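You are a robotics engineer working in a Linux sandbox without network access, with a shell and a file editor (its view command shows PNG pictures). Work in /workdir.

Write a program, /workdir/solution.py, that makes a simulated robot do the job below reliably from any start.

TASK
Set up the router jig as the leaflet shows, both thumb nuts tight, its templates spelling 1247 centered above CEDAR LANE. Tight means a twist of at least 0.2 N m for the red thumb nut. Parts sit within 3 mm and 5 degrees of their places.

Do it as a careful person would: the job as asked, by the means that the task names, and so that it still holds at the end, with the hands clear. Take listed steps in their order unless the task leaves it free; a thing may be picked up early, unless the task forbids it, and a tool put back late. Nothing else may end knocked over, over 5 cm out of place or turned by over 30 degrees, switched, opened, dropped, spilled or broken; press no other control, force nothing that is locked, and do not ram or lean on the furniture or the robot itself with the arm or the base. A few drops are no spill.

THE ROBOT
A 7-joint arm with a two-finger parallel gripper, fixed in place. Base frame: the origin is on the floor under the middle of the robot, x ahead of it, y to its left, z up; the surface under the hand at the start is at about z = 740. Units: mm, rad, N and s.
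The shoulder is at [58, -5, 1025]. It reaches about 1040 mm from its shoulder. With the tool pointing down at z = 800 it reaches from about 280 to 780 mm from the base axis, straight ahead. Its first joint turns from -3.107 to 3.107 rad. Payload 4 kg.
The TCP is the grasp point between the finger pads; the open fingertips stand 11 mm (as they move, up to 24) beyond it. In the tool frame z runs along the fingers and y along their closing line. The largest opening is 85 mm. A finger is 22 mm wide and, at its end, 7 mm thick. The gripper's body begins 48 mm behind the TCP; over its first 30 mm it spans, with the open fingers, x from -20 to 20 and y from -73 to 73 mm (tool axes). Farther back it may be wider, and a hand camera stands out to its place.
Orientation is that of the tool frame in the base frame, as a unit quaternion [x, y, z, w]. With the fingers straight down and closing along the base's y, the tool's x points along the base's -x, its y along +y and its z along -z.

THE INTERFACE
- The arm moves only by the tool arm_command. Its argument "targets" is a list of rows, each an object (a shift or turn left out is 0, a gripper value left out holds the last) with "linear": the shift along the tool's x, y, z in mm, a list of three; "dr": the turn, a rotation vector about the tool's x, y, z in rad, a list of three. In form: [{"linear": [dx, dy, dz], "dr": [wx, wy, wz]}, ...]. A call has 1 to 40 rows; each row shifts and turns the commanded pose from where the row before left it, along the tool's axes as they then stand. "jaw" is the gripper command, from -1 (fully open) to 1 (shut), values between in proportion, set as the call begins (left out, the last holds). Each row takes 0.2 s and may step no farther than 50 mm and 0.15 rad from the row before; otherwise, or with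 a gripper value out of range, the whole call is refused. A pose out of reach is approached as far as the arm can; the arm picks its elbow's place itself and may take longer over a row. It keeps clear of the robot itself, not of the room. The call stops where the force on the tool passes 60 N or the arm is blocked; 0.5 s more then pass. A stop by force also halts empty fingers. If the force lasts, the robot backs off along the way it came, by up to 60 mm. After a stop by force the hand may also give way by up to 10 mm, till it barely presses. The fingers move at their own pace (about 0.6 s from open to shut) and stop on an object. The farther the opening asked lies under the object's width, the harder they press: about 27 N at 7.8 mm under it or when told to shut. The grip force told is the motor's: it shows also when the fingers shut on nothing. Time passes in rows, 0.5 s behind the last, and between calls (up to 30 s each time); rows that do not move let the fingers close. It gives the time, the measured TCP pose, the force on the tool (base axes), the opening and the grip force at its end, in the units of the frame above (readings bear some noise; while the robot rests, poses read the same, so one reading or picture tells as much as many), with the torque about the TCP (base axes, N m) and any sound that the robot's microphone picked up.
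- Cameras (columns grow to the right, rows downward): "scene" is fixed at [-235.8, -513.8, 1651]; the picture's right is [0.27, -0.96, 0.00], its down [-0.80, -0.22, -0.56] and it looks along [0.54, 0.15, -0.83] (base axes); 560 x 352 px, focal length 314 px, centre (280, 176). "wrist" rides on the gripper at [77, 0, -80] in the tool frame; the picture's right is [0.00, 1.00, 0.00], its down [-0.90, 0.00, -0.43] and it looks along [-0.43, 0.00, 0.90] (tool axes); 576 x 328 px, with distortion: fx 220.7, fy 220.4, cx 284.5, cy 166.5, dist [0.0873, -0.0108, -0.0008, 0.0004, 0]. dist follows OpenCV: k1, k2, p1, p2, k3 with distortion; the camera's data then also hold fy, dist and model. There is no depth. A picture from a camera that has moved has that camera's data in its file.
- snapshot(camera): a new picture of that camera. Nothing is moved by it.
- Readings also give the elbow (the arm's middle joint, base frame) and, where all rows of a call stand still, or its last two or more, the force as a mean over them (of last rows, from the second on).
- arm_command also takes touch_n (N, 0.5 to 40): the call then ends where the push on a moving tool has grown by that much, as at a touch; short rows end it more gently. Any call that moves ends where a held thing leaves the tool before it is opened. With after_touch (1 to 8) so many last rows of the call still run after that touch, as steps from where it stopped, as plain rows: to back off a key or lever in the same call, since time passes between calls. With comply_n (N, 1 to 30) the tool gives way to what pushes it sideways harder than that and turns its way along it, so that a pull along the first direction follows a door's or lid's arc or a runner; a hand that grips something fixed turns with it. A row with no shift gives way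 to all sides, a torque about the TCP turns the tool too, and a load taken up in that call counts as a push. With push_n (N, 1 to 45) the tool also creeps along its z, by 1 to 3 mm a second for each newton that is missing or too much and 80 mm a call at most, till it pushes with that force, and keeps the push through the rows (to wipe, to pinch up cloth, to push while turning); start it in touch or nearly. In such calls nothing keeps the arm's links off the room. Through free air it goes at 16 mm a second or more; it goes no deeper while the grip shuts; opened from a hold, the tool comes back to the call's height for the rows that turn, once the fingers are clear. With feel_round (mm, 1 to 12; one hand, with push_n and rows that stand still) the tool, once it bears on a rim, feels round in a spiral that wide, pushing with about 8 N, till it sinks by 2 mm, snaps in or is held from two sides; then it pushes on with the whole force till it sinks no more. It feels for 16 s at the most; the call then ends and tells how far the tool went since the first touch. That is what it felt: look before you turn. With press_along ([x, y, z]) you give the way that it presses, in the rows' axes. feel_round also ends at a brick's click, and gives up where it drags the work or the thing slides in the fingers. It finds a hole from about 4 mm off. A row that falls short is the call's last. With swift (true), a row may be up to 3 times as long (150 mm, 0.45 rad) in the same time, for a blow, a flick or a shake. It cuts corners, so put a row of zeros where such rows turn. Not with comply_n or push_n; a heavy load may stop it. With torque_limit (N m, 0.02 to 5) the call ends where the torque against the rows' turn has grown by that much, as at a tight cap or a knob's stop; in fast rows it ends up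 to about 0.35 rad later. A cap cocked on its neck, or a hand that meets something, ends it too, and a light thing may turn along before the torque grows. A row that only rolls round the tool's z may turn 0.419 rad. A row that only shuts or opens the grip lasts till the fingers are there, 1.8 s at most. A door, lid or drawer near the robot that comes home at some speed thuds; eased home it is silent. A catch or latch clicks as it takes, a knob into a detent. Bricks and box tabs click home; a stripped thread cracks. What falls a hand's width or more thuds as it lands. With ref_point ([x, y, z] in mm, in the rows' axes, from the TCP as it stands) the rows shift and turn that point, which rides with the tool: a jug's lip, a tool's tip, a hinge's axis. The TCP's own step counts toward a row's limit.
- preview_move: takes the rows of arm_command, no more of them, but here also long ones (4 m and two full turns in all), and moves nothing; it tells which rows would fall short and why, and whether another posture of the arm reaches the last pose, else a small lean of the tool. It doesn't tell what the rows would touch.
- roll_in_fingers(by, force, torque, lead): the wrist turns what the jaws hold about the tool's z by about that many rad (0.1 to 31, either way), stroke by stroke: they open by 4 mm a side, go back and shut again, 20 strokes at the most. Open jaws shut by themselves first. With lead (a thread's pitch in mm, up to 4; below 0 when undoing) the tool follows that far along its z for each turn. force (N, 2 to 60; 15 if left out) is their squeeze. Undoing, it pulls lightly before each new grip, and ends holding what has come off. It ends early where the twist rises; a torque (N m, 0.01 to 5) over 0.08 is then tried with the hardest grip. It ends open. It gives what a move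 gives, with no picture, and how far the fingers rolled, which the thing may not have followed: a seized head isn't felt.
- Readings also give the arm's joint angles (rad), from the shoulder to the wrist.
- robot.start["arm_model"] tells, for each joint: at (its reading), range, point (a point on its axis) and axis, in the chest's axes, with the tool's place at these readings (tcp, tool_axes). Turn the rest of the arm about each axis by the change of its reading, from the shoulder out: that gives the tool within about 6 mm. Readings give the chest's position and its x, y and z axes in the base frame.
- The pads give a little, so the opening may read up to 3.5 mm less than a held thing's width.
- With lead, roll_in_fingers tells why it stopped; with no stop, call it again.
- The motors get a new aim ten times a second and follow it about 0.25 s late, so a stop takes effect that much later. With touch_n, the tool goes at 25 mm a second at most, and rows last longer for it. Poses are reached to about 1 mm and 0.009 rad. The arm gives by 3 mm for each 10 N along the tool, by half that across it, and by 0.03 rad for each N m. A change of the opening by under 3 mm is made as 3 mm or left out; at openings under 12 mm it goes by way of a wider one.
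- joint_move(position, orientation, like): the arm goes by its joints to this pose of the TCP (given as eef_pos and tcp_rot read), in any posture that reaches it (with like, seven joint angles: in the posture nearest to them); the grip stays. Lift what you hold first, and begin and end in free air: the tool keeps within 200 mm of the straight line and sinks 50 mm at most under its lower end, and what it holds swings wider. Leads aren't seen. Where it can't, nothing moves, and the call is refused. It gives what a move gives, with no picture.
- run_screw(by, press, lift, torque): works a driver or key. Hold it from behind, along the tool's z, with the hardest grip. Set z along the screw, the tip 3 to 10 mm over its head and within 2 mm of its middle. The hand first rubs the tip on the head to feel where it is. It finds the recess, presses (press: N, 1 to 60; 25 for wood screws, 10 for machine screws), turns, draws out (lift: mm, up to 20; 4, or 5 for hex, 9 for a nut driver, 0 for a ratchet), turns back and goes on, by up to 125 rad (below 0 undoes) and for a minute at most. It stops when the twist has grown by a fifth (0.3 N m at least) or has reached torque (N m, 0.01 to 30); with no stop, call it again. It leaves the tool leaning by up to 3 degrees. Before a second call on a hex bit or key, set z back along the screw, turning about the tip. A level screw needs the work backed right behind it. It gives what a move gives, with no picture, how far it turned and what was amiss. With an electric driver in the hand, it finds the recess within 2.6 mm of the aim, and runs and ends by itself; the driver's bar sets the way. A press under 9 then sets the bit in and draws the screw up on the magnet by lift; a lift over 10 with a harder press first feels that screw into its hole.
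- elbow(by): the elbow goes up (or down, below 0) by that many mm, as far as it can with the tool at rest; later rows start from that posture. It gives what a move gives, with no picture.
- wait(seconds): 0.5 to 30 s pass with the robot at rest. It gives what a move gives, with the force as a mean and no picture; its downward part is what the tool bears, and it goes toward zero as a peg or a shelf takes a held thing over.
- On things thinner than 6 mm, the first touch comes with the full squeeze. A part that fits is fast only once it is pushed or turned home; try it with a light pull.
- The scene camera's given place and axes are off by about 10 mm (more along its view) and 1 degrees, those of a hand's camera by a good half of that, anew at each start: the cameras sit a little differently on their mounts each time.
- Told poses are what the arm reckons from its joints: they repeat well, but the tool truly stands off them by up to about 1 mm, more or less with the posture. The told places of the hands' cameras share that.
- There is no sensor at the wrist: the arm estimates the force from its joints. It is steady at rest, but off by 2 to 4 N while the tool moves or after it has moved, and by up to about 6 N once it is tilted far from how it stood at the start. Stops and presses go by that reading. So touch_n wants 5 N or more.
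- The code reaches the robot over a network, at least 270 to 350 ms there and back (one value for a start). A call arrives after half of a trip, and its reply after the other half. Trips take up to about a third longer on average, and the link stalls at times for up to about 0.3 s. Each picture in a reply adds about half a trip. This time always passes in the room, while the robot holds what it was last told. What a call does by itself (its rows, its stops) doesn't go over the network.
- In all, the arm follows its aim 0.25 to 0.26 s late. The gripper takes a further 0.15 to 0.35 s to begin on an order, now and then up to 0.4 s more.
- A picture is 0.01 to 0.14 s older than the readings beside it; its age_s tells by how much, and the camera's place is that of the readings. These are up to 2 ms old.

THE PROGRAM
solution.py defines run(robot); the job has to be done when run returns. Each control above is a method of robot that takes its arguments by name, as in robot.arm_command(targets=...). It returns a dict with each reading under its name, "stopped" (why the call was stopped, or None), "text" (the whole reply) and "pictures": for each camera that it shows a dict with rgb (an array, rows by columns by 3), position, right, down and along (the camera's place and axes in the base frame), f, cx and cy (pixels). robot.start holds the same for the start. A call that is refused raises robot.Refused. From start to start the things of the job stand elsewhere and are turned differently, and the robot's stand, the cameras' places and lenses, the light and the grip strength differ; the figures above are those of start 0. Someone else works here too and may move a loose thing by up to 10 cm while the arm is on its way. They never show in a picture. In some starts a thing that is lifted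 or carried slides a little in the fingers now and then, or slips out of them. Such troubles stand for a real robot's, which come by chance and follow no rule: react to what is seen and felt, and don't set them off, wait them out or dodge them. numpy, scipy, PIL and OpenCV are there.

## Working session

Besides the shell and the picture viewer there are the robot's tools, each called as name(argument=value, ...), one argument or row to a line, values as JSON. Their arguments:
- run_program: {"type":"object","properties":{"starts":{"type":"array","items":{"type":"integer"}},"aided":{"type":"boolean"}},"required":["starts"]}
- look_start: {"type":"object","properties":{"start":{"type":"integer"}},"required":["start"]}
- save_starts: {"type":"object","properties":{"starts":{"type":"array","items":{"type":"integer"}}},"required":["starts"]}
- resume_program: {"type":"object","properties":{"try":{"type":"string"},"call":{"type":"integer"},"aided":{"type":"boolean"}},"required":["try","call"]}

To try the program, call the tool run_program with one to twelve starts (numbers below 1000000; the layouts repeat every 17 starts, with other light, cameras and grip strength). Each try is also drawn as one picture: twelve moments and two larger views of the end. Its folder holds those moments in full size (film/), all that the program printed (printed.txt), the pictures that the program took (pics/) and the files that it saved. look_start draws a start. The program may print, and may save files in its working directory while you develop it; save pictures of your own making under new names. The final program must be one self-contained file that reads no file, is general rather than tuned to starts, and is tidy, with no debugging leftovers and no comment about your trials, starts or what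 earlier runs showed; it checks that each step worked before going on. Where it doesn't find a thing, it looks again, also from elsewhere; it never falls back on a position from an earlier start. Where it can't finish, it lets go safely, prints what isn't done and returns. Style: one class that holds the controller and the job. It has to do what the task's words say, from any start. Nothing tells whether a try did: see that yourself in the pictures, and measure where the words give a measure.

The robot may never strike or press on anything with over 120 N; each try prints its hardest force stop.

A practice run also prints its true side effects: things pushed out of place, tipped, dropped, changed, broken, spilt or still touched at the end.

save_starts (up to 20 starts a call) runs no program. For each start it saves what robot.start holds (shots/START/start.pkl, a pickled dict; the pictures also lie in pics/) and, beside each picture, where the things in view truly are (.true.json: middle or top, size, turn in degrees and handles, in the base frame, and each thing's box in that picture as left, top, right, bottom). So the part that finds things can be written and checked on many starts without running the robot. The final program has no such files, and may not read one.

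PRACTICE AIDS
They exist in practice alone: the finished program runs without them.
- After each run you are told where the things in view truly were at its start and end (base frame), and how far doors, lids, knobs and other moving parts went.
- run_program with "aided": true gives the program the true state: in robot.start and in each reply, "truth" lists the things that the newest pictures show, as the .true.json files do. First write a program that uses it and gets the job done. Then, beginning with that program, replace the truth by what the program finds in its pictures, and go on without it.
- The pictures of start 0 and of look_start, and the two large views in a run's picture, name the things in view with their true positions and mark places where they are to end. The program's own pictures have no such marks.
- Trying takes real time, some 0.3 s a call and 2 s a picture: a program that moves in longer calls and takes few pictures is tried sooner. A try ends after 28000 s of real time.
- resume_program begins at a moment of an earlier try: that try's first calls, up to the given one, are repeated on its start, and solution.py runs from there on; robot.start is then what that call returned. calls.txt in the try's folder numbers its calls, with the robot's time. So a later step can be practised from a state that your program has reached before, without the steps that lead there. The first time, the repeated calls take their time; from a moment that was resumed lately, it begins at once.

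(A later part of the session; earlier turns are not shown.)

run_program(
  starts=[300,301,302,303,304,305,306,307,308,309,310,311],
)

```text
start 300: the program ran to its end; ended at 775 s after 237 calls; force stops 0; side effects: none; picture: runs/030_start300/film.png
truly, at the start (base frame, mm): router jig bed middle [483.0, 78.0, 775.0], turned -90.0 degrees; narrow pin rail middle [248.0, 78.0, 764.0], turned -90.0 degrees; wide pin rail middle [299.0, 78.0, 764.0], turned -90.0 degrees; narrow pin rail middle [350.0, 78.0, 764.0], turned -90.0 degrees; clamp bar middle [578.0, 414.0, 751.0], turned -7.0 degrees; clamp bar middle [554.0, -282.0, 753.0], turned -179.0 degrees; number one template middle [390.0, 433.0, 753.0], turned -90.0 degrees; number two template middle [352.0, -218.0, 753.0], turned 167.0 degrees; number four template middle [281.0, 369.0, 753.0], turned 55.0 degrees; number seven template middle [398.0, -344.0, 753.0], turned -89.0 degrees; letter c template middle [316.0, -285.0, 753.0], turned -89.0 degrees; letter e template middle [274.0, 527.0, 753.0], turned -163.0 degrees; letter d template middle [480.0, -223.0, 753.0], turned -89.0 degrees; letter a template middle [518.0, 523.0, 753.0], turned 177.0 degrees; letter r template middle [285.0, -222.0, 753.0], turned 176.0 degrees; letter l template middle [308.0, 433.0, 753.0], turned -90.0 degrees
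truly, at the end (base frame, mm): router jig bed middle [483.0, 78.0, 775.0], turned -90.0 degrees; narrow pin rail middle [543.0, 78.0, 787.0], turned -90.0 degrees; wide pin rail middle [483.0, 78.0, 787.0], turned -90.0 degrees; narrow pin rail middle [497.0, 83.0, 803.0], turned -90.0 degrees; clamp bar middle [578.0, 414.0, 751.0], turned -7.0 degrees; clamp bar middle [554.0, -282.0, 753.0], turned -179.0 degrees; number one template middle [390.0, 433.0, 753.0], turned -90.0 degrees; number two template middle [352.0, -218.0, 753.0], turned 167.0 degrees; number four template middle [281.0, 369.0, 753.0], turned 55.0 degrees; letter c template middle [316.0, -285.0, 753.0], turned -89.0 degrees; letter e template middle [274.0, 527.0, 753.0], turned -163.0 degrees; letter d template middle [480.0, -223.0, 753.0], turned -89.0 degrees; letter a template middle [518.0, 523.0, 753.0], turned 177.0 degrees; letter r template middle [285.0, -222.0, 753.0], turned 176.0 degrees; letter l template middle [308.0, 433.0, 753.0], turned -90.0 degrees; letter n template middle [350.0, 497.0, 753.0], turned 180.0 degrees
STEPFAIL narrow rail None it is nowhere to be seen
Stopped, as it is nowhere to be seen. Not done: narrow rail, clamp bar, clamp bar.

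start 301: the program ran to its end; ended at 783 s after 204 calls; force stops 0; side effects: none; picture: runs/030_start301/film.png
truly, at the start (base frame, mm): router jig bed middle [483.0, -22.0, 775.0], turned -90.0 degrees; narrow pin rail middle [258.0, -36.0, 764.0], turned -90.0 degrees; wide pin rail middle [308.0, -36.0, 764.0], turned -90.0 degrees; narrow pin rail middle [360.0, -36.0, 764.0], turned -90.0 degrees; clamp bar middle [560.0, 357.0, 753.0], turned -159.0 degrees; clamp bar middle [546.0, -377.0, 753.0], turned -180.0 degrees; number one template middle [390.0, 333.0, 753.0], turned -90.0 degrees; number two template middle [390.0, -317.0, 753.0], turned -90.0 degrees; number four template middle [304.0, 249.0, 753.0], turned -144.0 degrees; number seven template middle [390.0, -437.0, 753.0], turned -90.0 degrees; letter c template middle [308.0, -377.0, 753.0], turned -90.0 degrees; letter e template middle [308.0, 393.0, 753.0], turned -90.0 degrees; letter d template middle [473.0, -317.0, 753.0], turned -90.0 degrees; letter a template middle [473.0, 273.0, 753.0], turned -90.0 degrees; letter r template middle [291.0, -322.0, 753.0], turned 111.0 degrees; letter l template middle [308.0, 333.0, 753.0], turned -90.0 degrees
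truly, at the end (base frame, mm): router jig bed middle [483.0, -22.0, 775.0], turned -90.0 degrees; narrow pin rail middle [514.0, -35.0, 787.0], turned -90.0 degrees; wide pin rail middle [483.0, -22.0, 787.0], turned -90.0 degrees; narrow pin rail middle [533.0, -27.0, 785.0], turned -90.0 degrees; clamp bar middle [560.0, 357.0, 753.0], turned -159.0 degrees; clamp bar middle [546.0, -377.0, 753.0], turned -180.0 degrees; number one template middle [390.0, 333.0, 753.0], turned -90.0 degrees; number two template middle [390.0, -317.0, 753.0], turned -90.0 degrees; number four template middle [304.0, 249.0, 753.0], turned -144.0 degrees; number seven template middle [390.0, -437.0, 753.0], turned -90.0 degrees; letter c template middle [308.0, -377.0, 753.0], turned -90.0 degrees; letter e template middle [308.0, 393.0, 753.0], turned -90.0 degrees; letter d template middle [473.0, -317.0, 753.0], turned -90.0 degrees; letter a template middle [473.0, 273.0, 753.0], turned -90.0 degrees; letter r template middle [291.0, -322.0, 753.0], turned 111.0 degrees; letter l template middle [308.0, 333.0, 753.0], turned -90.0 degrees
STEPFAIL narrow rail None it is nowhere to be seen
Stopped, as it is nowhere to be seen. Not done: narrow rail, narrow rail, clamp bar, clamp bar.

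start 302: the program ran to its end; ended at 481 s after 112 calls; force stops 0; side effects: none; picture: runs/030_start302/film.png
truly, at the start (base frame, mm): router jig bed middle [432.0, -322.0, 775.0], turned -135.0 degrees; narrow pin rail middle [261.0, -168.0, 764.0], turned -133.0 degrees; wide pin rail middle [298.0, -203.0, 764.0], turned -133.0 degrees; narrow pin rail middle [335.0, -238.0, 764.0], turned -133.0 degrees; clamp bar middle [799.0, -35.0, 752.0], turned 109.0 degrees; clamp bar middle [226.0, -617.0, 753.0], turned 135.0 degrees; number one template middle [617.0, -5.0, 753.0], turned -135.0 degrees; number two template middle [158.0, -465.0, 753.0], turned -135.0 degrees; number four template middle [499.0, 0.0, 753.0], turned -83.0 degrees; number seven template middle [78.0, -558.0, 753.0], turned 101.0 degrees; letter c template middle [98.0, -431.0, 753.0], turned -54.0 degrees; letter e template middle [602.0, 95.0, 753.0], turned -135.0 degrees; letter d template middle [179.0, -554.0, 753.0], turned 141.0 degrees; letter a template middle [652.0, -151.0, 753.0], turned -60.0 degrees; letter r template middle [64.0, -362.0, 750.0], turned -25.0 degrees; letter l template middle [559.0, 53.0, 753.0], turned -135.0 degrees
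truly, at the end (base frame, mm): router jig bed middle [432.0, -322.0, 775.0], turned -135.0 degrees; narrow pin rail middle [261.0, -168.0, 764.0], turned -133.0 degrees; narrow pin rail middle [335.0, -238.0, 764.0], turned -133.0 degrees; clamp bar middle [799.0, -35.0, 752.0], turned 109.0 degrees; clamp bar middle [226.0, -617.0, 753.0], turned 135.0 degrees; number one template middle [617.0, -5.0, 753.0], turned -135.0 degrees; number four template middle [499.0, 0.0, 753.0], turned -83.0 degrees; letter e template middle [602.0, 95.0, 753.0], turned -135.0 degrees; letter a template middle [652.0, -151.0, 753.0], turned -60.0 degrees; letter r template middle [64.0, -362.0, 750.0], turned -25.0 degrees; letter l template middle [559.0, 53.0, 753.0], turned -135.0 degrees; letter n template middle [660.0, 37.0, 753.0], turned -135.0 degrees; red thumb nut middle [699.0, -21.0, 755.0], turned 35.0 degrees; first template board middle [637.0, -25.0, 744.0], turned -135.0 degrees; number five template middle [676.0, -64.0, 753.0], turned -135.0 degrees
STEPFAIL wide rail None it is nowhere to be seen
Stopped, as it is nowhere to be seen. Not done: wide rail, narrow rail, narrow rail, clamp bar, clamp bar.

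start 303: the program ran to its end; ended at 869 s after 426 calls; force stops 0; side effects: none; picture: runs/030_start303/film.png
truly, at the start (base frame, mm): router jig bed middle [467.0, -357.0, 775.0], turned -135.0 degrees; narrow pin rail middle [312.0, -179.0, 764.0], turned -134.0 degrees; wide pin rail middle [349.0, -215.0, 764.0], turned -134.0 degrees; narrow pin rail middle [385.0, -250.0, 764.0], turned -134.0 degrees; clamp bar middle [763.0, -151.0, 753.0], turned 135.0 degrees; clamp bar middle [222.0, -713.0, 753.0], turned -67.0 degrees; number one template middle [653.0, -40.0, 753.0], turned -135.0 degrees; number two template middle [193.0, -500.0, 753.0], turned -135.0 degrees; number four template middle [552.0, -25.0, 753.0], turned -135.0 degrees; number seven template middle [108.0, -585.0, 753.0], turned -135.0 degrees; letter c template middle [93.0, -484.0, 753.0], turned -135.0 degrees; letter e template middle [625.0, 86.0, 753.0], turned -129.0 degrees; letter d template middle [233.0, -564.0, 753.0], turned 89.0 degrees; letter a template middle [669.0, -141.0, 753.0], turned -135.0 degrees; letter r template middle [135.0, -442.0, 753.0], turned -135.0 degrees; letter l template middle [595.0, 18.0, 753.0], turned -135.0 degrees
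truly, at the end (base frame, mm): router jig bed middle [467.0, -357.0, 775.0], turned -135.0 degrees; narrow pin rail middle [426.0, -315.0, 787.0], turned -135.0 degrees; wide pin rail middle [467.0, -357.0, 787.0], turned -135.0 degrees; narrow pin rail middle [510.0, -399.0, 787.0], turned -135.0 degrees; clamp bar middle [634.0, -181.0, 745.0], turned -135.0 degrees; clamp bar middle [655.0, -340.0, 773.0], turned 47.0 degrees; number one template middle [653.0, -40.0, 753.0], turned -135.0 degrees; number two template middle [193.0, -500.0, 753.0], turned -135.0 degrees; number four template middle [552.0, -25.0, 753.0], turned -135.0 degrees; number seven template middle [108.0, -585.0, 753.0], turned -135.0 degrees; letter c template middle [93.0, -484.0, 753.0], turned -135.0 degrees; letter e template middle [625.0, 86.0, 753.0], turned -129.0 degrees; letter d template middle [233.0, -564.0, 753.0], turned 89.0 degrees; letter a template middle [669.0, -140.0, 753.0], turned -133.0 degrees; letter r template middle [135.0, -442.0, 753.0], turned -135.0 degrees; letter l template middle [595.0, 18.0, 753.0], turned -135.0 degrees
STEPFAIL clamp bar None a move was stopped: the arm fell short
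Stopped, as a move was stopped: the arm fell short. Not done: clamp bar, clamp bar.

start 304: the program ran to its end; ended at 573 s after 111 calls; force stops 0; side effects: none; picture: runs/030_start304/film.png
truly, at the start (base frame, mm): router jig bed middle [467.0, -357.0, 775.0], turned -135.0 degrees; narrow pin rail middle [289.0, -204.0, 764.0], turned -133.0 degrees; wide pin rail middle [326.0, -239.0, 764.0], turned -133.0 degrees; narrow pin rail middle [363.0, -274.0, 764.0], turned -133.0 degrees; clamp bar middle [852.0, -101.0, 753.0], turned 149.0 degrees; clamp bar middle [238.0, -711.0, 753.0], turned -64.0 degrees; number one template middle [668.0, -38.0, 753.0], turned -133.0 degrees; number two template middle [311.0, -616.0, 753.0], turned -79.0 degrees; number four template middle [541.0, -6.0, 753.0], turned 166.0 degrees; number seven template middle [101.0, -587.0, 753.0], turned -134.0 degrees; letter c template middle [83.0, -487.0, 753.0], turned -134.0 degrees; letter e template middle [611.0, 108.0, 750.0], turned 56.0 degrees; letter d template middle [203.0, -603.0, 753.0], turned -24.0 degrees; letter a template middle [677.0, -152.0, 753.0], turned -54.0 degrees; letter r template middle [124.0, -444.0, 753.0], turned -134.0 degrees; letter l template middle [608.0, 18.0, 753.0], turned -133.0 degrees
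truly, at the end (base frame, mm): router jig bed middle [468.0, -357.0, 775.0], turned -135.0 degrees; narrow pin rail middle [288.0, -204.0, 764.0], turned -133.0 degrees; wide pin rail middle [390.0, -296.0, 760.0], turned -135.0 degrees; narrow pin rail middle [363.0, -273.0, 764.0], turned -133.0 degrees; clamp bar middle [852.0, -101.0, 753.0], turned 149.0 degrees; clamp bar middle [238.0, -711.0, 753.0], turned -64.0 degrees; number one template middle [668.0, -38.0, 753.0], turned -133.0 degrees; number two template middle [311.0, -616.0, 753.0], turned -79.0 degrees; number four template middle [541.0, -6.0, 753.0], turned 166.0 degrees; number seven template middle [101.0, -587.0, 753.0], turned -134.0 degrees; letter c template middle [83.0, -487.0, 753.0], turned -134.0 degrees; letter e template middle [611.0, 108.0, 750.0], turned 56.0 degrees; letter d template middle [203.0, -603.0, 753.0], turned -24.0 degrees; letter a template middle [677.0, -152.0, 753.0], turned -54.0 degrees; letter r template middle [124.0, -444.0, 753.0], turned -134.0 degrees; letter l template middle [608.0, 18.0, 753.0], turned -133.0 degrees
STEPFAIL wide rail None it is nowhere to be seen
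Stopped, as it is nowhere to be seen. Not done: wide rail, narrow rail, narrow rail, clamp bar, clamp bar.

start 305: the program ran to its end; ended at 885 s after 315 calls; force stops 0; side effects: none; picture: runs/030_start305/film.png
truly, at the start (base frame, mm): router jig bed middle [538.0, -357.0, 775.0], turned -135.0 degrees; narrow pin rail middle [372.0, -191.0, 764.0], turned -135.0 degrees; wide pin rail middle [408.0, -227.0, 764.0], turned -135.0 degrees; narrow pin rail middle [510.0, -216.0, 762.0], turned -136.0 degrees; clamp bar middle [834.0, -151.0, 753.0], turned 135.0 degrees; clamp bar middle [369.0, -671.0, 749.0], turned 135.0 degrees; number one template middle [723.0, -40.0, 753.0], turned -135.0 degrees; number two template middle [264.0, -504.0, 753.0], turned -137.0 degrees; number four template middle [597.0, -44.0, 753.0], turned 46.0 degrees; number seven template middle [175.0, -609.0, 753.0], turned -138.0 degrees; letter c template middle [164.0, -486.0, 753.0], turned -137.0 degrees; letter e template middle [744.0, 89.0, 750.0], turned -148.0 degrees; letter d template middle [314.0, -586.0, 753.0], turned -64.0 degrees; letter a template middle [740.0, -141.0, 753.0], turned -135.0 degrees; letter r template middle [207.0, -445.0, 753.0], turned -137.0 degrees; letter l template middle [650.0, 69.0, 753.0], turned -117.0 degrees
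truly, at the end (base frame, mm): router jig bed middle [538.0, -357.0, 775.0], turned -135.0 degrees; narrow pin rail middle [580.0, -400.0, 787.0], turned -135.0 degrees; wide pin rail middle [539.0, -357.0, 787.0], turned -135.0 degrees; narrow pin rail middle [461.0, -276.0, 748.0], turned -135.0 degrees; clamp bar middle [834.0, -151.0, 753.0], turned 135.0 degrees; clamp bar middle [369.0, -671.0, 749.0], turned 135.0 degrees; number one template middle [723.0, -40.0, 753.0], turned -135.0 degrees; number two template middle [264.0, -504.0, 753.0], turned -137.0 degrees; number four template middle [597.0, -44.0, 753.0], turned 46.0 degrees; number seven template middle [175.0, -609.0, 753.0], turned -138.0 degrees; letter c template middle [164.0, -486.0, 753.0], turned -137.0 degrees; letter e template middle [744.0, 89.0, 750.0], turned -148.0 degrees; letter d template middle [314.0, -586.0, 753.0], turned -64.0 degrees; letter a template middle [740.0, -141.0, 753.0], turned -135.0 degrees; letter r template middle [207.0, -445.0, 753.0], turned -137.0 degrees; letter l template middle [650.0, 69.0, 753.0], turned -117.0 degrees
STEPFAIL narrow rail None it is nowhere to be seen
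Stopped, as it is nowhere to be seen. Not done: narrow rail, clamp bar, clamp bar.

start 306: the program ran to its end; ended at 1045 s after 309 calls; force stops 0; side effects: none; picture: runs/030_start306/film.png
truly, at the start (base frame, mm): router jig bed middle [397.0, -357.0, 775.0], turned -135.0 degrees; narrow pin rail middle [230.0, -191.0, 764.0], turned -135.0 degrees; wide pin rail middle [266.0, -227.0, 764.0], turned -135.0 degrees; narrow pin rail middle [303.0, -263.0, 764.0], turned -135.0 degrees; clamp bar middle [692.0, -151.0, 753.0], turned 135.0 degrees; clamp bar middle [186.0, -658.0, 753.0], turned 137.0 degrees; number one template middle [582.0, -40.0, 753.0], turned -135.0 degrees; number two template middle [113.0, -508.0, 753.0], turned -133.0 degrees; number four template middle [455.0, -37.0, 753.0], turned 155.0 degrees; number seven template middle [31.0, -596.0, 753.0], turned -133.0 degrees; letter c template middle [29.0, -500.0, 753.0], turned 46.0 degrees; letter e template middle [566.0, 60.0, 753.0], turned -135.0 degrees; letter d template middle [153.0, -594.0, 753.0], turned -78.0 degrees; letter a template middle [598.0, -142.0, 753.0], turned -135.0 degrees; letter r template middle [53.0, -452.0, 753.0], turned -133.0 degrees; letter l template middle [487.0, 57.0, 751.0], turned -159.0 degrees
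truly, at the end (base frame, mm): router jig bed middle [397.0, -357.0, 775.0], turned -135.0 degrees; narrow pin rail middle [439.0, -400.0, 787.0], turned -135.0 degrees; wide pin rail middle [397.0, -357.0, 787.0], turned -135.0 degrees; narrow pin rail middle [384.0, -347.0, 804.0], turned -135.0 degrees; clamp bar middle [692.0, -151.0, 753.0], turned 135.0 degrees; clamp bar middle [186.0, -658.0, 753.0], turned 137.0 degrees; number one template middle [582.0, -40.0, 753.0], turned -135.0 degrees; number two template middle [113.0, -508.0, 753.0], turned -133.0 degrees; number four template middle [455.0, -37.0, 753.0], turned 155.0 degrees; number seven template middle [31.0, -596.0, 753.0], turned -133.0 degrees; letter e template middle [566.0, 60.0, 753.0], turned -135.0 degrees; letter d template middle [153.0, -594.0, 753.0], turned -78.0 degrees; letter a template middle [598.0, -142.0, 753.0], turned -135.0 degrees; letter l template middle [487.0, 57.0, 751.0], turned -159.0 degrees; letter a template middle [72.0, -552.0, 753.0], turned -133.0 degrees; letter n template middle [648.0, 25.0, 753.0], turned -62.0 degrees
STEPFAIL narrow rail None it is nowhere to be seen
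Stopped, as it is nowhere to be seen. Not done: narrow rail, clamp bar, clamp bar.

start 307: the program ran to its end; ended at 1825 s after 619 calls; force stops 0; side effects: none; picture: runs/030_start307/film.png
truly, at the start (base frame, mm): router jig bed middle [483.0, 78.0, 775.0], turned -90.0 degrees; narrow pin rail middle [258.0, 82.0, 764.0], turned -90.0 degrees; wide pin rail middle [309.0, 83.0, 764.0], turned -90.0 degrees; narrow pin rail middle [360.0, 83.0, 764.0], turned -90.0 degrees; clamp bar middle [554.0, 541.0, 752.0], turned -177.0 degrees; clamp bar middle [546.0, -288.0, 753.0], turned 178.0 degrees; number one template middle [390.0, 433.0, 753.0], turned -90.0 degrees; number two template middle [406.0, -222.0, 753.0], turned 97.0 degrees; number four template middle [308.0, 373.0, 753.0], turned -90.0 degrees; number seven template middle [504.0, -293.0, 753.0], turned -4.0 degrees; letter c template middle [299.0, -243.0, 753.0], turned -158.0 degrees; letter e template middle [289.0, 537.0, 751.0], turned -66.0 degrees; letter d template middle [475.0, -225.0, 753.0], turned -92.0 degrees; letter a template middle [473.0, 373.0, 753.0], turned -90.0 degrees; letter r template middle [381.0, -347.0, 753.0], turned -57.0 degrees; letter l template middle [308.0, 433.0, 753.0], turned -90.0 degrees
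truly, at the end (base frame, mm): router jig bed middle [483.0, 78.0, 775.0], turned -90.0 degrees; narrow pin rail middle [543.0, 79.0, 787.0], turned -90.0 degrees; wide pin rail middle [482.0, 78.0, 787.0], turned -90.0 degrees; narrow pin rail middle [423.0, 78.0, 787.0], turned -90.0 degrees; clamp bar middle [486.0, 322.0, 745.0], turned -90.0 degrees; clamp bar middle [606.0, -4.0, 745.0], turned 180.0 degrees; number one template middle [390.0, 433.0, 753.0], turned -90.0 degrees; number two template middle [406.0, -222.0, 753.0], turned 97.0 degrees; number four template middle [308.0, 373.0, 753.0], turned -90.0 degrees; number seven template middle [502.0, -293.0, 753.0], turned -2.0 degrees; letter c template middle [299.0, -243.0, 753.0], turned -158.0 degrees; letter e template middle [289.0, 537.0, 751.0], turned -66.0 degrees; letter d template middle [475.0, -225.0, 753.0], turned -92.0 degrees; letter a template middle [473.0, 373.0, 753.0], turned -90.0 degrees; letter r template middle [381.0, -347.0, 753.0], turned -57.0 degrees; letter l template middle [308.0, 433.0, 753.0], turned -90.0 degrees
STEPFAIL clamp bar None the arm does not reach it
Stopped, as the arm does not reach it. Not done: clamp bar, clamp bar.

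start 308: the program ran to its end; ended at 995 s after 207 calls; force stops 0; side effects: none; picture: runs/030_start308/film.png
truly, at the start (base frame, mm): router jig bed middle [397.0, -428.0, 775.0], turned -135.0 degrees; narrow pin rail middle [365.0, -125.0, 763.0], turned 44.0 degrees; wide pin rail middle [273.0, -281.0, 764.0], turned -138.0 degrees; narrow pin rail middle [307.0, -319.0, 764.0], turned -138.0 degrees; clamp bar middle [692.0, -221.0, 753.0], turned 135.0 degrees; clamp bar middle [159.0, -782.0, 753.0], turned -162.0 degrees; number one template middle [582.0, -111.0, 753.0], turned -135.0 degrees; number two template middle [108.0, -562.0, 753.0], turned -131.0 degrees; number four template middle [482.0, -96.0, 753.0], turned -135.0 degrees; number seven template middle [77.0, -687.0, 753.0], turned 60.0 degrees; letter c template middle [7.0, -554.0, 753.0], turned -131.0 degrees; letter e template middle [594.0, 20.0, 752.0], turned -90.0 degrees; letter d template middle [142.0, -631.0, 753.0], turned 129.0 degrees; letter a template middle [598.0, -212.0, 753.0], turned -135.0 degrees; letter r template middle [46.0, -509.0, 753.0], turned -131.0 degrees; letter l template middle [524.0, -53.0, 753.0], turned -135.0 degrees
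truly, at the end (base frame, mm): router jig bed middle [397.0, -428.0, 775.0], turned -135.0 degrees; narrow pin rail middle [365.0, -125.0, 763.0], turned 44.0 degrees; wide pin rail middle [328.0, -346.0, 761.0], turned -135.0 degrees; narrow pin rail middle [307.0, -319.0, 764.0], turned -138.0 degrees; clamp bar middle [692.0, -221.0, 753.0], turned 135.0 degrees; clamp bar middle [159.0, -782.0, 753.0], turned -162.0 degrees; number one template middle [582.0, -111.0, 753.0], turned -135.0 degrees; number two template middle [108.0, -562.0, 753.0], turned -131.0 degrees; number four template middle [482.0, -96.0, 753.0], turned -135.0 degrees; number seven template middle [77.0, -687.0, 753.0], turned 60.0 degrees; letter c template middle [7.0, -554.0, 753.0], turned -131.0 degrees; letter e template middle [594.0, 20.0, 752.0], turned -90.0 degrees; letter d template middle [142.0, -631.0, 753.0], turned 129.0 degrees; letter a template middle [598.0, -212.0, 753.0], turned -135.0 degrees; letter r template middle [46.0, -509.0, 753.0], turned -131.0 degrees; letter l template middle [524.0, -53.0, 753.0], turned -135.0 degrees
STEPFAIL wide rail None it is nowhere to be seen
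Stopped, as it is nowhere to be seen. Not done: wide rail, narrow rail, narrow rail, clamp bar, clamp bar.

start 309: the program ran to its end; ended at 1275 s after 404 calls; force stops 0; side effects: none; picture: runs/030_start309/film.png
truly, at the start (base frame, mm): router jig bed middle [397.0, -357.0, 775.0], turned -135.0 degrees; narrow pin rail middle [214.0, -197.0, 764.0], turned -132.0 degrees; wide pin rail middle [252.0, -231.0, 764.0], turned -132.0 degrees; narrow pin rail middle [290.0, -265.0, 764.0], turned -132.0 degrees; clamp bar middle [692.0, -151.0, 753.0], turned 135.0 degrees; clamp bar middle [204.0, -688.0, 752.0], turned 115.0 degrees; number one template middle [582.0, -40.0, 753.0], turned -135.0 degrees; number two template middle [122.0, -500.0, 753.0], turned -135.0 degrees; number four template middle [482.0, -25.0, 753.0], turned -135.0 degrees; number seven template middle [-9.0, -567.0, 753.0], turned -31.0 degrees; letter c template middle [22.0, -484.0, 753.0], turned -135.0 degrees; letter e template middle [589.0, 71.0, 753.0], turned -55.0 degrees; letter d template middle [163.0, -600.0, 753.0], turned 41.0 degrees; letter a template middle [591.0, -149.0, 753.0], turned -67.0 degrees; letter r template middle [64.0, -442.0, 753.0], turned -135.0 degrees; letter l template middle [489.0, 55.0, 752.0], turned 49.0 degrees
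truly, at the end (base frame, mm): router jig bed middle [397.0, -357.0, 775.0], turned -135.0 degrees; narrow pin rail middle [215.0, -197.0, 764.0], turned -132.0 degrees; wide pin rail middle [267.0, -244.0, 764.0], turned -132.0 degrees; narrow pin rail middle [290.0, -265.0, 764.0], turned -132.0 degrees; clamp bar middle [692.0, -151.0, 753.0], turned 135.0 degrees; clamp bar middle [204.0, -688.0, 752.0], turned 115.0 degrees; number one template middle [582.0, -40.0, 753.0], turned -135.0 degrees; number two template middle [122.0, -500.0, 753.0], turned -135.0 degrees; number four template middle [482.0, -25.0, 753.0], turned -135.0 degrees; number seven template middle [-9.0, -567.0, 753.0], turned -31.0 degrees; letter c template middle [22.0, -484.0, 753.0], turned -135.0 degrees; letter e template middle [589.0, 71.0, 753.0], turned -55.0 degrees; letter d template middle [163.0, -600.0, 753.0], turned 41.0 degrees; letter a template middle [591.0, -149.0, 753.0], turned -67.0 degrees; letter r template middle [64.0, -442.0, 753.0], turned -135.0 degrees; letter l template middle [489.0, 55.0, 752.0], turned 49.0 degrees
STEPFAIL wide rail None the fingers met something
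Stopped, as the fingers met something. Not done: wide rail, narrow rail, narrow rail, clamp bar, clamp bar.

start 310: the program ran to its end; ended at 818 s after 241 calls; force stops 0; side effects: none; picture: runs/030_start310/film.png
truly, at the start (base frame, mm): router jig bed middle [483.0, 78.0, 775.0], turned -90.0 degrees; narrow pin rail middle [258.0, 64.0, 764.0], turned -91.0 degrees; wide pin rail middle [309.0, 64.0, 764.0], turned -91.0 degrees; narrow pin rail middle [360.0, 63.0, 764.0], turned -91.0 degrees; clamp bar middle [550.0, 499.0, 753.0], turned 172.0 degrees; clamp bar middle [546.0, -277.0, 753.0], turned -180.0 degrees; number one template middle [390.0, 433.0, 753.0], turned -90.0 degrees; number two template middle [358.0, -208.0, 753.0], turned 171.0 degrees; number four template middle [308.0, 373.0, 753.0], turned -90.0 degrees; number seven template middle [390.0, -337.0, 753.0], turned -90.0 degrees; letter c template middle [287.0, -258.0, 753.0], turned -116.0 degrees; letter e template middle [260.0, 490.0, 753.0], turned -75.0 degrees; letter d template middle [471.0, -286.0, 753.0], turned -74.0 degrees; letter a template middle [520.0, 342.0, 753.0], turned -100.0 degrees; letter r template middle [462.0, -210.0, 753.0], turned 33.0 degrees; letter l template middle [308.0, 433.0, 753.0], turned -90.0 degrees
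truly, at the end (base frame, mm): router jig bed middle [483.0, 78.0, 775.0], turned -90.0 degrees; narrow pin rail middle [446.0, 97.0, 786.0], turned -90.0 degrees; wide pin rail middle [483.0, 78.0, 787.0], turned -90.0 degrees; narrow pin rail middle [543.0, 79.0, 787.0], turned -90.0 degrees; clamp bar middle [550.0, 499.0, 753.0], turned 172.0 degrees; clamp bar middle [546.0, -277.0, 753.0], turned -180.0 degrees; number one template middle [390.0, 433.0, 753.0], turned -90.0 degrees; number two template middle [358.0, -208.0, 753.0], turned 171.0 degrees; number four template middle [308.0, 373.0, 753.0], turned -90.0 degrees; number seven template middle [390.0, -337.0, 753.0], turned -90.0 degrees; letter c template middle [287.0, -258.0, 753.0], turned -116.0 degrees; letter e template middle [260.0, 490.0, 753.0], turned -75.0 degrees; letter d template middle [471.0, -286.0, 753.0], turned -74.0 degrees; letter a template middle [520.0, 342.0, 753.0], turned -100.0 degrees; letter r template middle [462.0, -210.0, 753.0], turned 33.0 degrees; letter l template middle [308.0, 433.0, 753.0], turned -90.0 degrees
STEPFAIL narrow rail None it is nowhere to be seen
Stopped, as it is nowhere to be seen. Not done: narrow rail, clamp bar, clamp bar.

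start 311: the program ran to its end; ended at 1448 s after 512 calls; force stops 0; side effects: none; picture: runs/030_start311/film.png
truly, at the start (base frame, mm): router jig bed middle [361.0, -393.0, 775.0], turned -135.0 degrees; narrow pin rail middle [194.0, -239.0, 764.0], turned -134.0 degrees; wide pin rail middle [231.0, -275.0, 764.0], turned -134.0 degrees; narrow pin rail middle [268.0, -311.0, 764.0], turned -134.0 degrees; clamp bar middle [657.0, -186.0, 753.0], turned 135.0 degrees; clamp bar middle [132.0, -753.0, 753.0], turned 44.0 degrees; number one template middle [547.0, -76.0, 753.0], turned -135.0 degrees; number two template middle [189.0, -653.0, 753.0], turned 7.0 degrees; number four template middle [446.0, -60.0, 753.0], turned -135.0 degrees; number seven template middle [27.0, -672.0, 753.0], turned -28.0 degrees; letter c template middle [-14.0, -520.0, 753.0], turned -135.0 degrees; letter e template middle [530.0, 43.0, 753.0], turned 93.0 degrees; letter d template middle [146.0, -594.0, 753.0], turned -135.0 degrees; letter a template middle [552.0, -174.0, 753.0], turned -74.0 degrees; letter r template middle [29.0, -477.0, 753.0], turned -135.0 degrees; letter l template middle [468.0, 0.0, 753.0], turned 42.0 degrees
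truly, at the end (base frame, mm): router jig bed middle [327.0, -329.0, 775.0], turned -152.0 degrees; narrow pin rail middle [405.0, -435.0, 770.0], turned -135.0 degrees; wide pin rail middle [328.0, -330.0, 787.0], turned -152.0 degrees; narrow pin rail middle [348.0, -368.0, 786.0], turned -151.0 degrees; clamp bar middle [662.0, -183.0, 753.0], turned 134.0 degrees; clamp bar middle [132.0, -753.0, 753.0], turned 44.0 degrees; number one template middle [554.0, -71.0, 753.0], turned -136.0 degrees; number two template middle [189.0, -653.0, 753.0], turned 7.0 degrees; number four template middle [453.0, -54.0, 753.0], turned -136.0 degrees; number seven template middle [27.0, -672.0, 753.0], turned -28.0 degrees; letter c template middle [-14.0, -520.0, 753.0], turned -135.0 degrees; letter e template middle [539.0, 48.0, 753.0], turned 92.0 degrees; letter d template middle [146.0, -594.0, 753.0], turned -135.0 degrees; letter a template middle [557.0, -169.0, 753.0], turned -75.0 degrees; letter r template middle [29.0, -477.0, 753.0], turned -135.0 degrees; letter l template middle [476.0, 6.0, 753.0], turned 41.0 degrees
STEPFAIL narrow rail None it is not seen in the fingers
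Stopped, as it is not seen in the fingers. Not done: narrow rail, narrow rail, clamp bar, clamp bar.
```

```bash
cd /workdir; ls; wc -l src/*.py; cat sm.sh; cat lv.sh; cat res.sh; cat solution.py
```

```text
__pycache__
an.py
cal1.pkl
cal1.py
cal2.py
cases
cases.py
dev.py
e1.py
e2.py
e3.py
ed.py
geo.py
glyphs.pkl
harness.py
job.py
job_v1.py
lg.sh
lv.sh
m1.py
m2.py
m3.py
m4.py
mk.sh
mkset.py
pics
res.sh
runs
sc.py
sheet.py
shots
show.py
sm.sh
solution.py
src
src_v1
start0
stress.py
stress2.py
stress3.py
sv.py
t1.py
t10.py
t11.py
t12.py
t13.py
t14.py
t15.py
t16.py
t17.py
t18.py
t19.py
t2.py
t20.py
t21.py
t22.py
t23.py
t24.py
t25.py
t26.py
t27.py
t28.py
t29.py
t3.py
t30.py
t31.py
t32.py
t33.py
t34.py
t35.py
t36.py
t37.py
t38.py
t39.py
t4.py
t40.py
t41.py
t42.py
t43.py
t5.py
t6.py
t7.py
t8.py
t9.py
tl.py
v
  413 src/a_head.py
   24 src/b_init.py
  371 src/c_vision.py
  268 src/d_move.py
  397 src/e_job.py
    4 src/z_run.py
 1477 total
#!/bin/sh
# sm.sh NNN : one-line summary + failures of each run in the batch
cd /workdir/runs
for d in $1_start*; do n=${d#*start}
echo "== $d L$((n%17)) $(grep CHECKPOINT $d/log.txt | tail -1 | cut -d' ' -f2,5,7) sim $(tail -1 $d/calls.txt | cut -d' ' -f2) feel $(grep -c '> feel_round' $d/log.txt) aside $(grep -c '> set_aside' $d/log.txt) around $(grep -c '> look_around' $d/log.txt): $(tail -1 $d/printed.txt | cut -c1-150)"
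awk '/CHECKPOINT.*install/{cur=$4" "$5; ck=$2} /^ *#[0-9]/{c=$1} /FAILED/{sub(/^ */,""); sub(/FAILED in [a-z_]* : /,""); k=c; if(k!=last) print "    ck" ck, cur, c, $0; last=k}' $d/log.txt | head -${2:-8}
done
#!/bin/sh
# lv.sh RUN FROM TO [width]: log between two call numbers, terse
awk -v a=$2 -v b=$3 '/^ *#[0-9]+ /{c=substr($1,2)+0} c>=a && c<=b' /workdir/runs/$1/log.txt | sed -E "s/^ *//; s/shares=/s/; s/ target=.*//; s/ q3 .*//; s/ T\[[^]]*\]//; s/arm_command/ac/; s/; the commanded pose is now the measured one//; s/'//g" | grep -v -E "^(< note|> note|> measure|< measure|> locate|#[0-9]+ snap|> settle|< settle|> find|> plan|> pick|> approach|> line_up|> check_grip|> insert|> install|CHECKPOINT|> lower|> release|> turn_nut|FAILED in (update|locate|approach|line_up|check_grip))" | cut -c1-${4:-150}
#!/bin/sh
# res.sh RUN CALL : stub that goes on with the first step whose place is empty
cat > solution.py <<X
import sys; sys.path.insert(0,'/workdir')
from harness import *
def run(robot):
    j=Dev.resume(robot,'$1',$2)
    steps=[s for s in j.steps() if s.kind!='thumb nut' or '$3'=='nut']
    todo=[s for s in steps if not any(gap(p.pose,j.jig@s.place)<8 and p.kind==s.kind for p in j.placed) and (not j.held or (s.kind,s.sign)==(j.held.kind,j.held.sign))]
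    try: j.install(todo[0]); print('done',todo[0].kind,todo[0].sign)
    except Exception: traceback.print_exc(file=j.out); traceback.print_exc(limit=-2)
    j.checkpoint('end')
X
import sys; sys.path.insert(0,'/workdir')
from stress3 import *
def run(robot):
    j=Strips(robot)
    try: j.work()
    except Exception: traceback.print_exc(file=j.out); traceback.print_exc(limit=-2)
    j.checkpoint('end')
```

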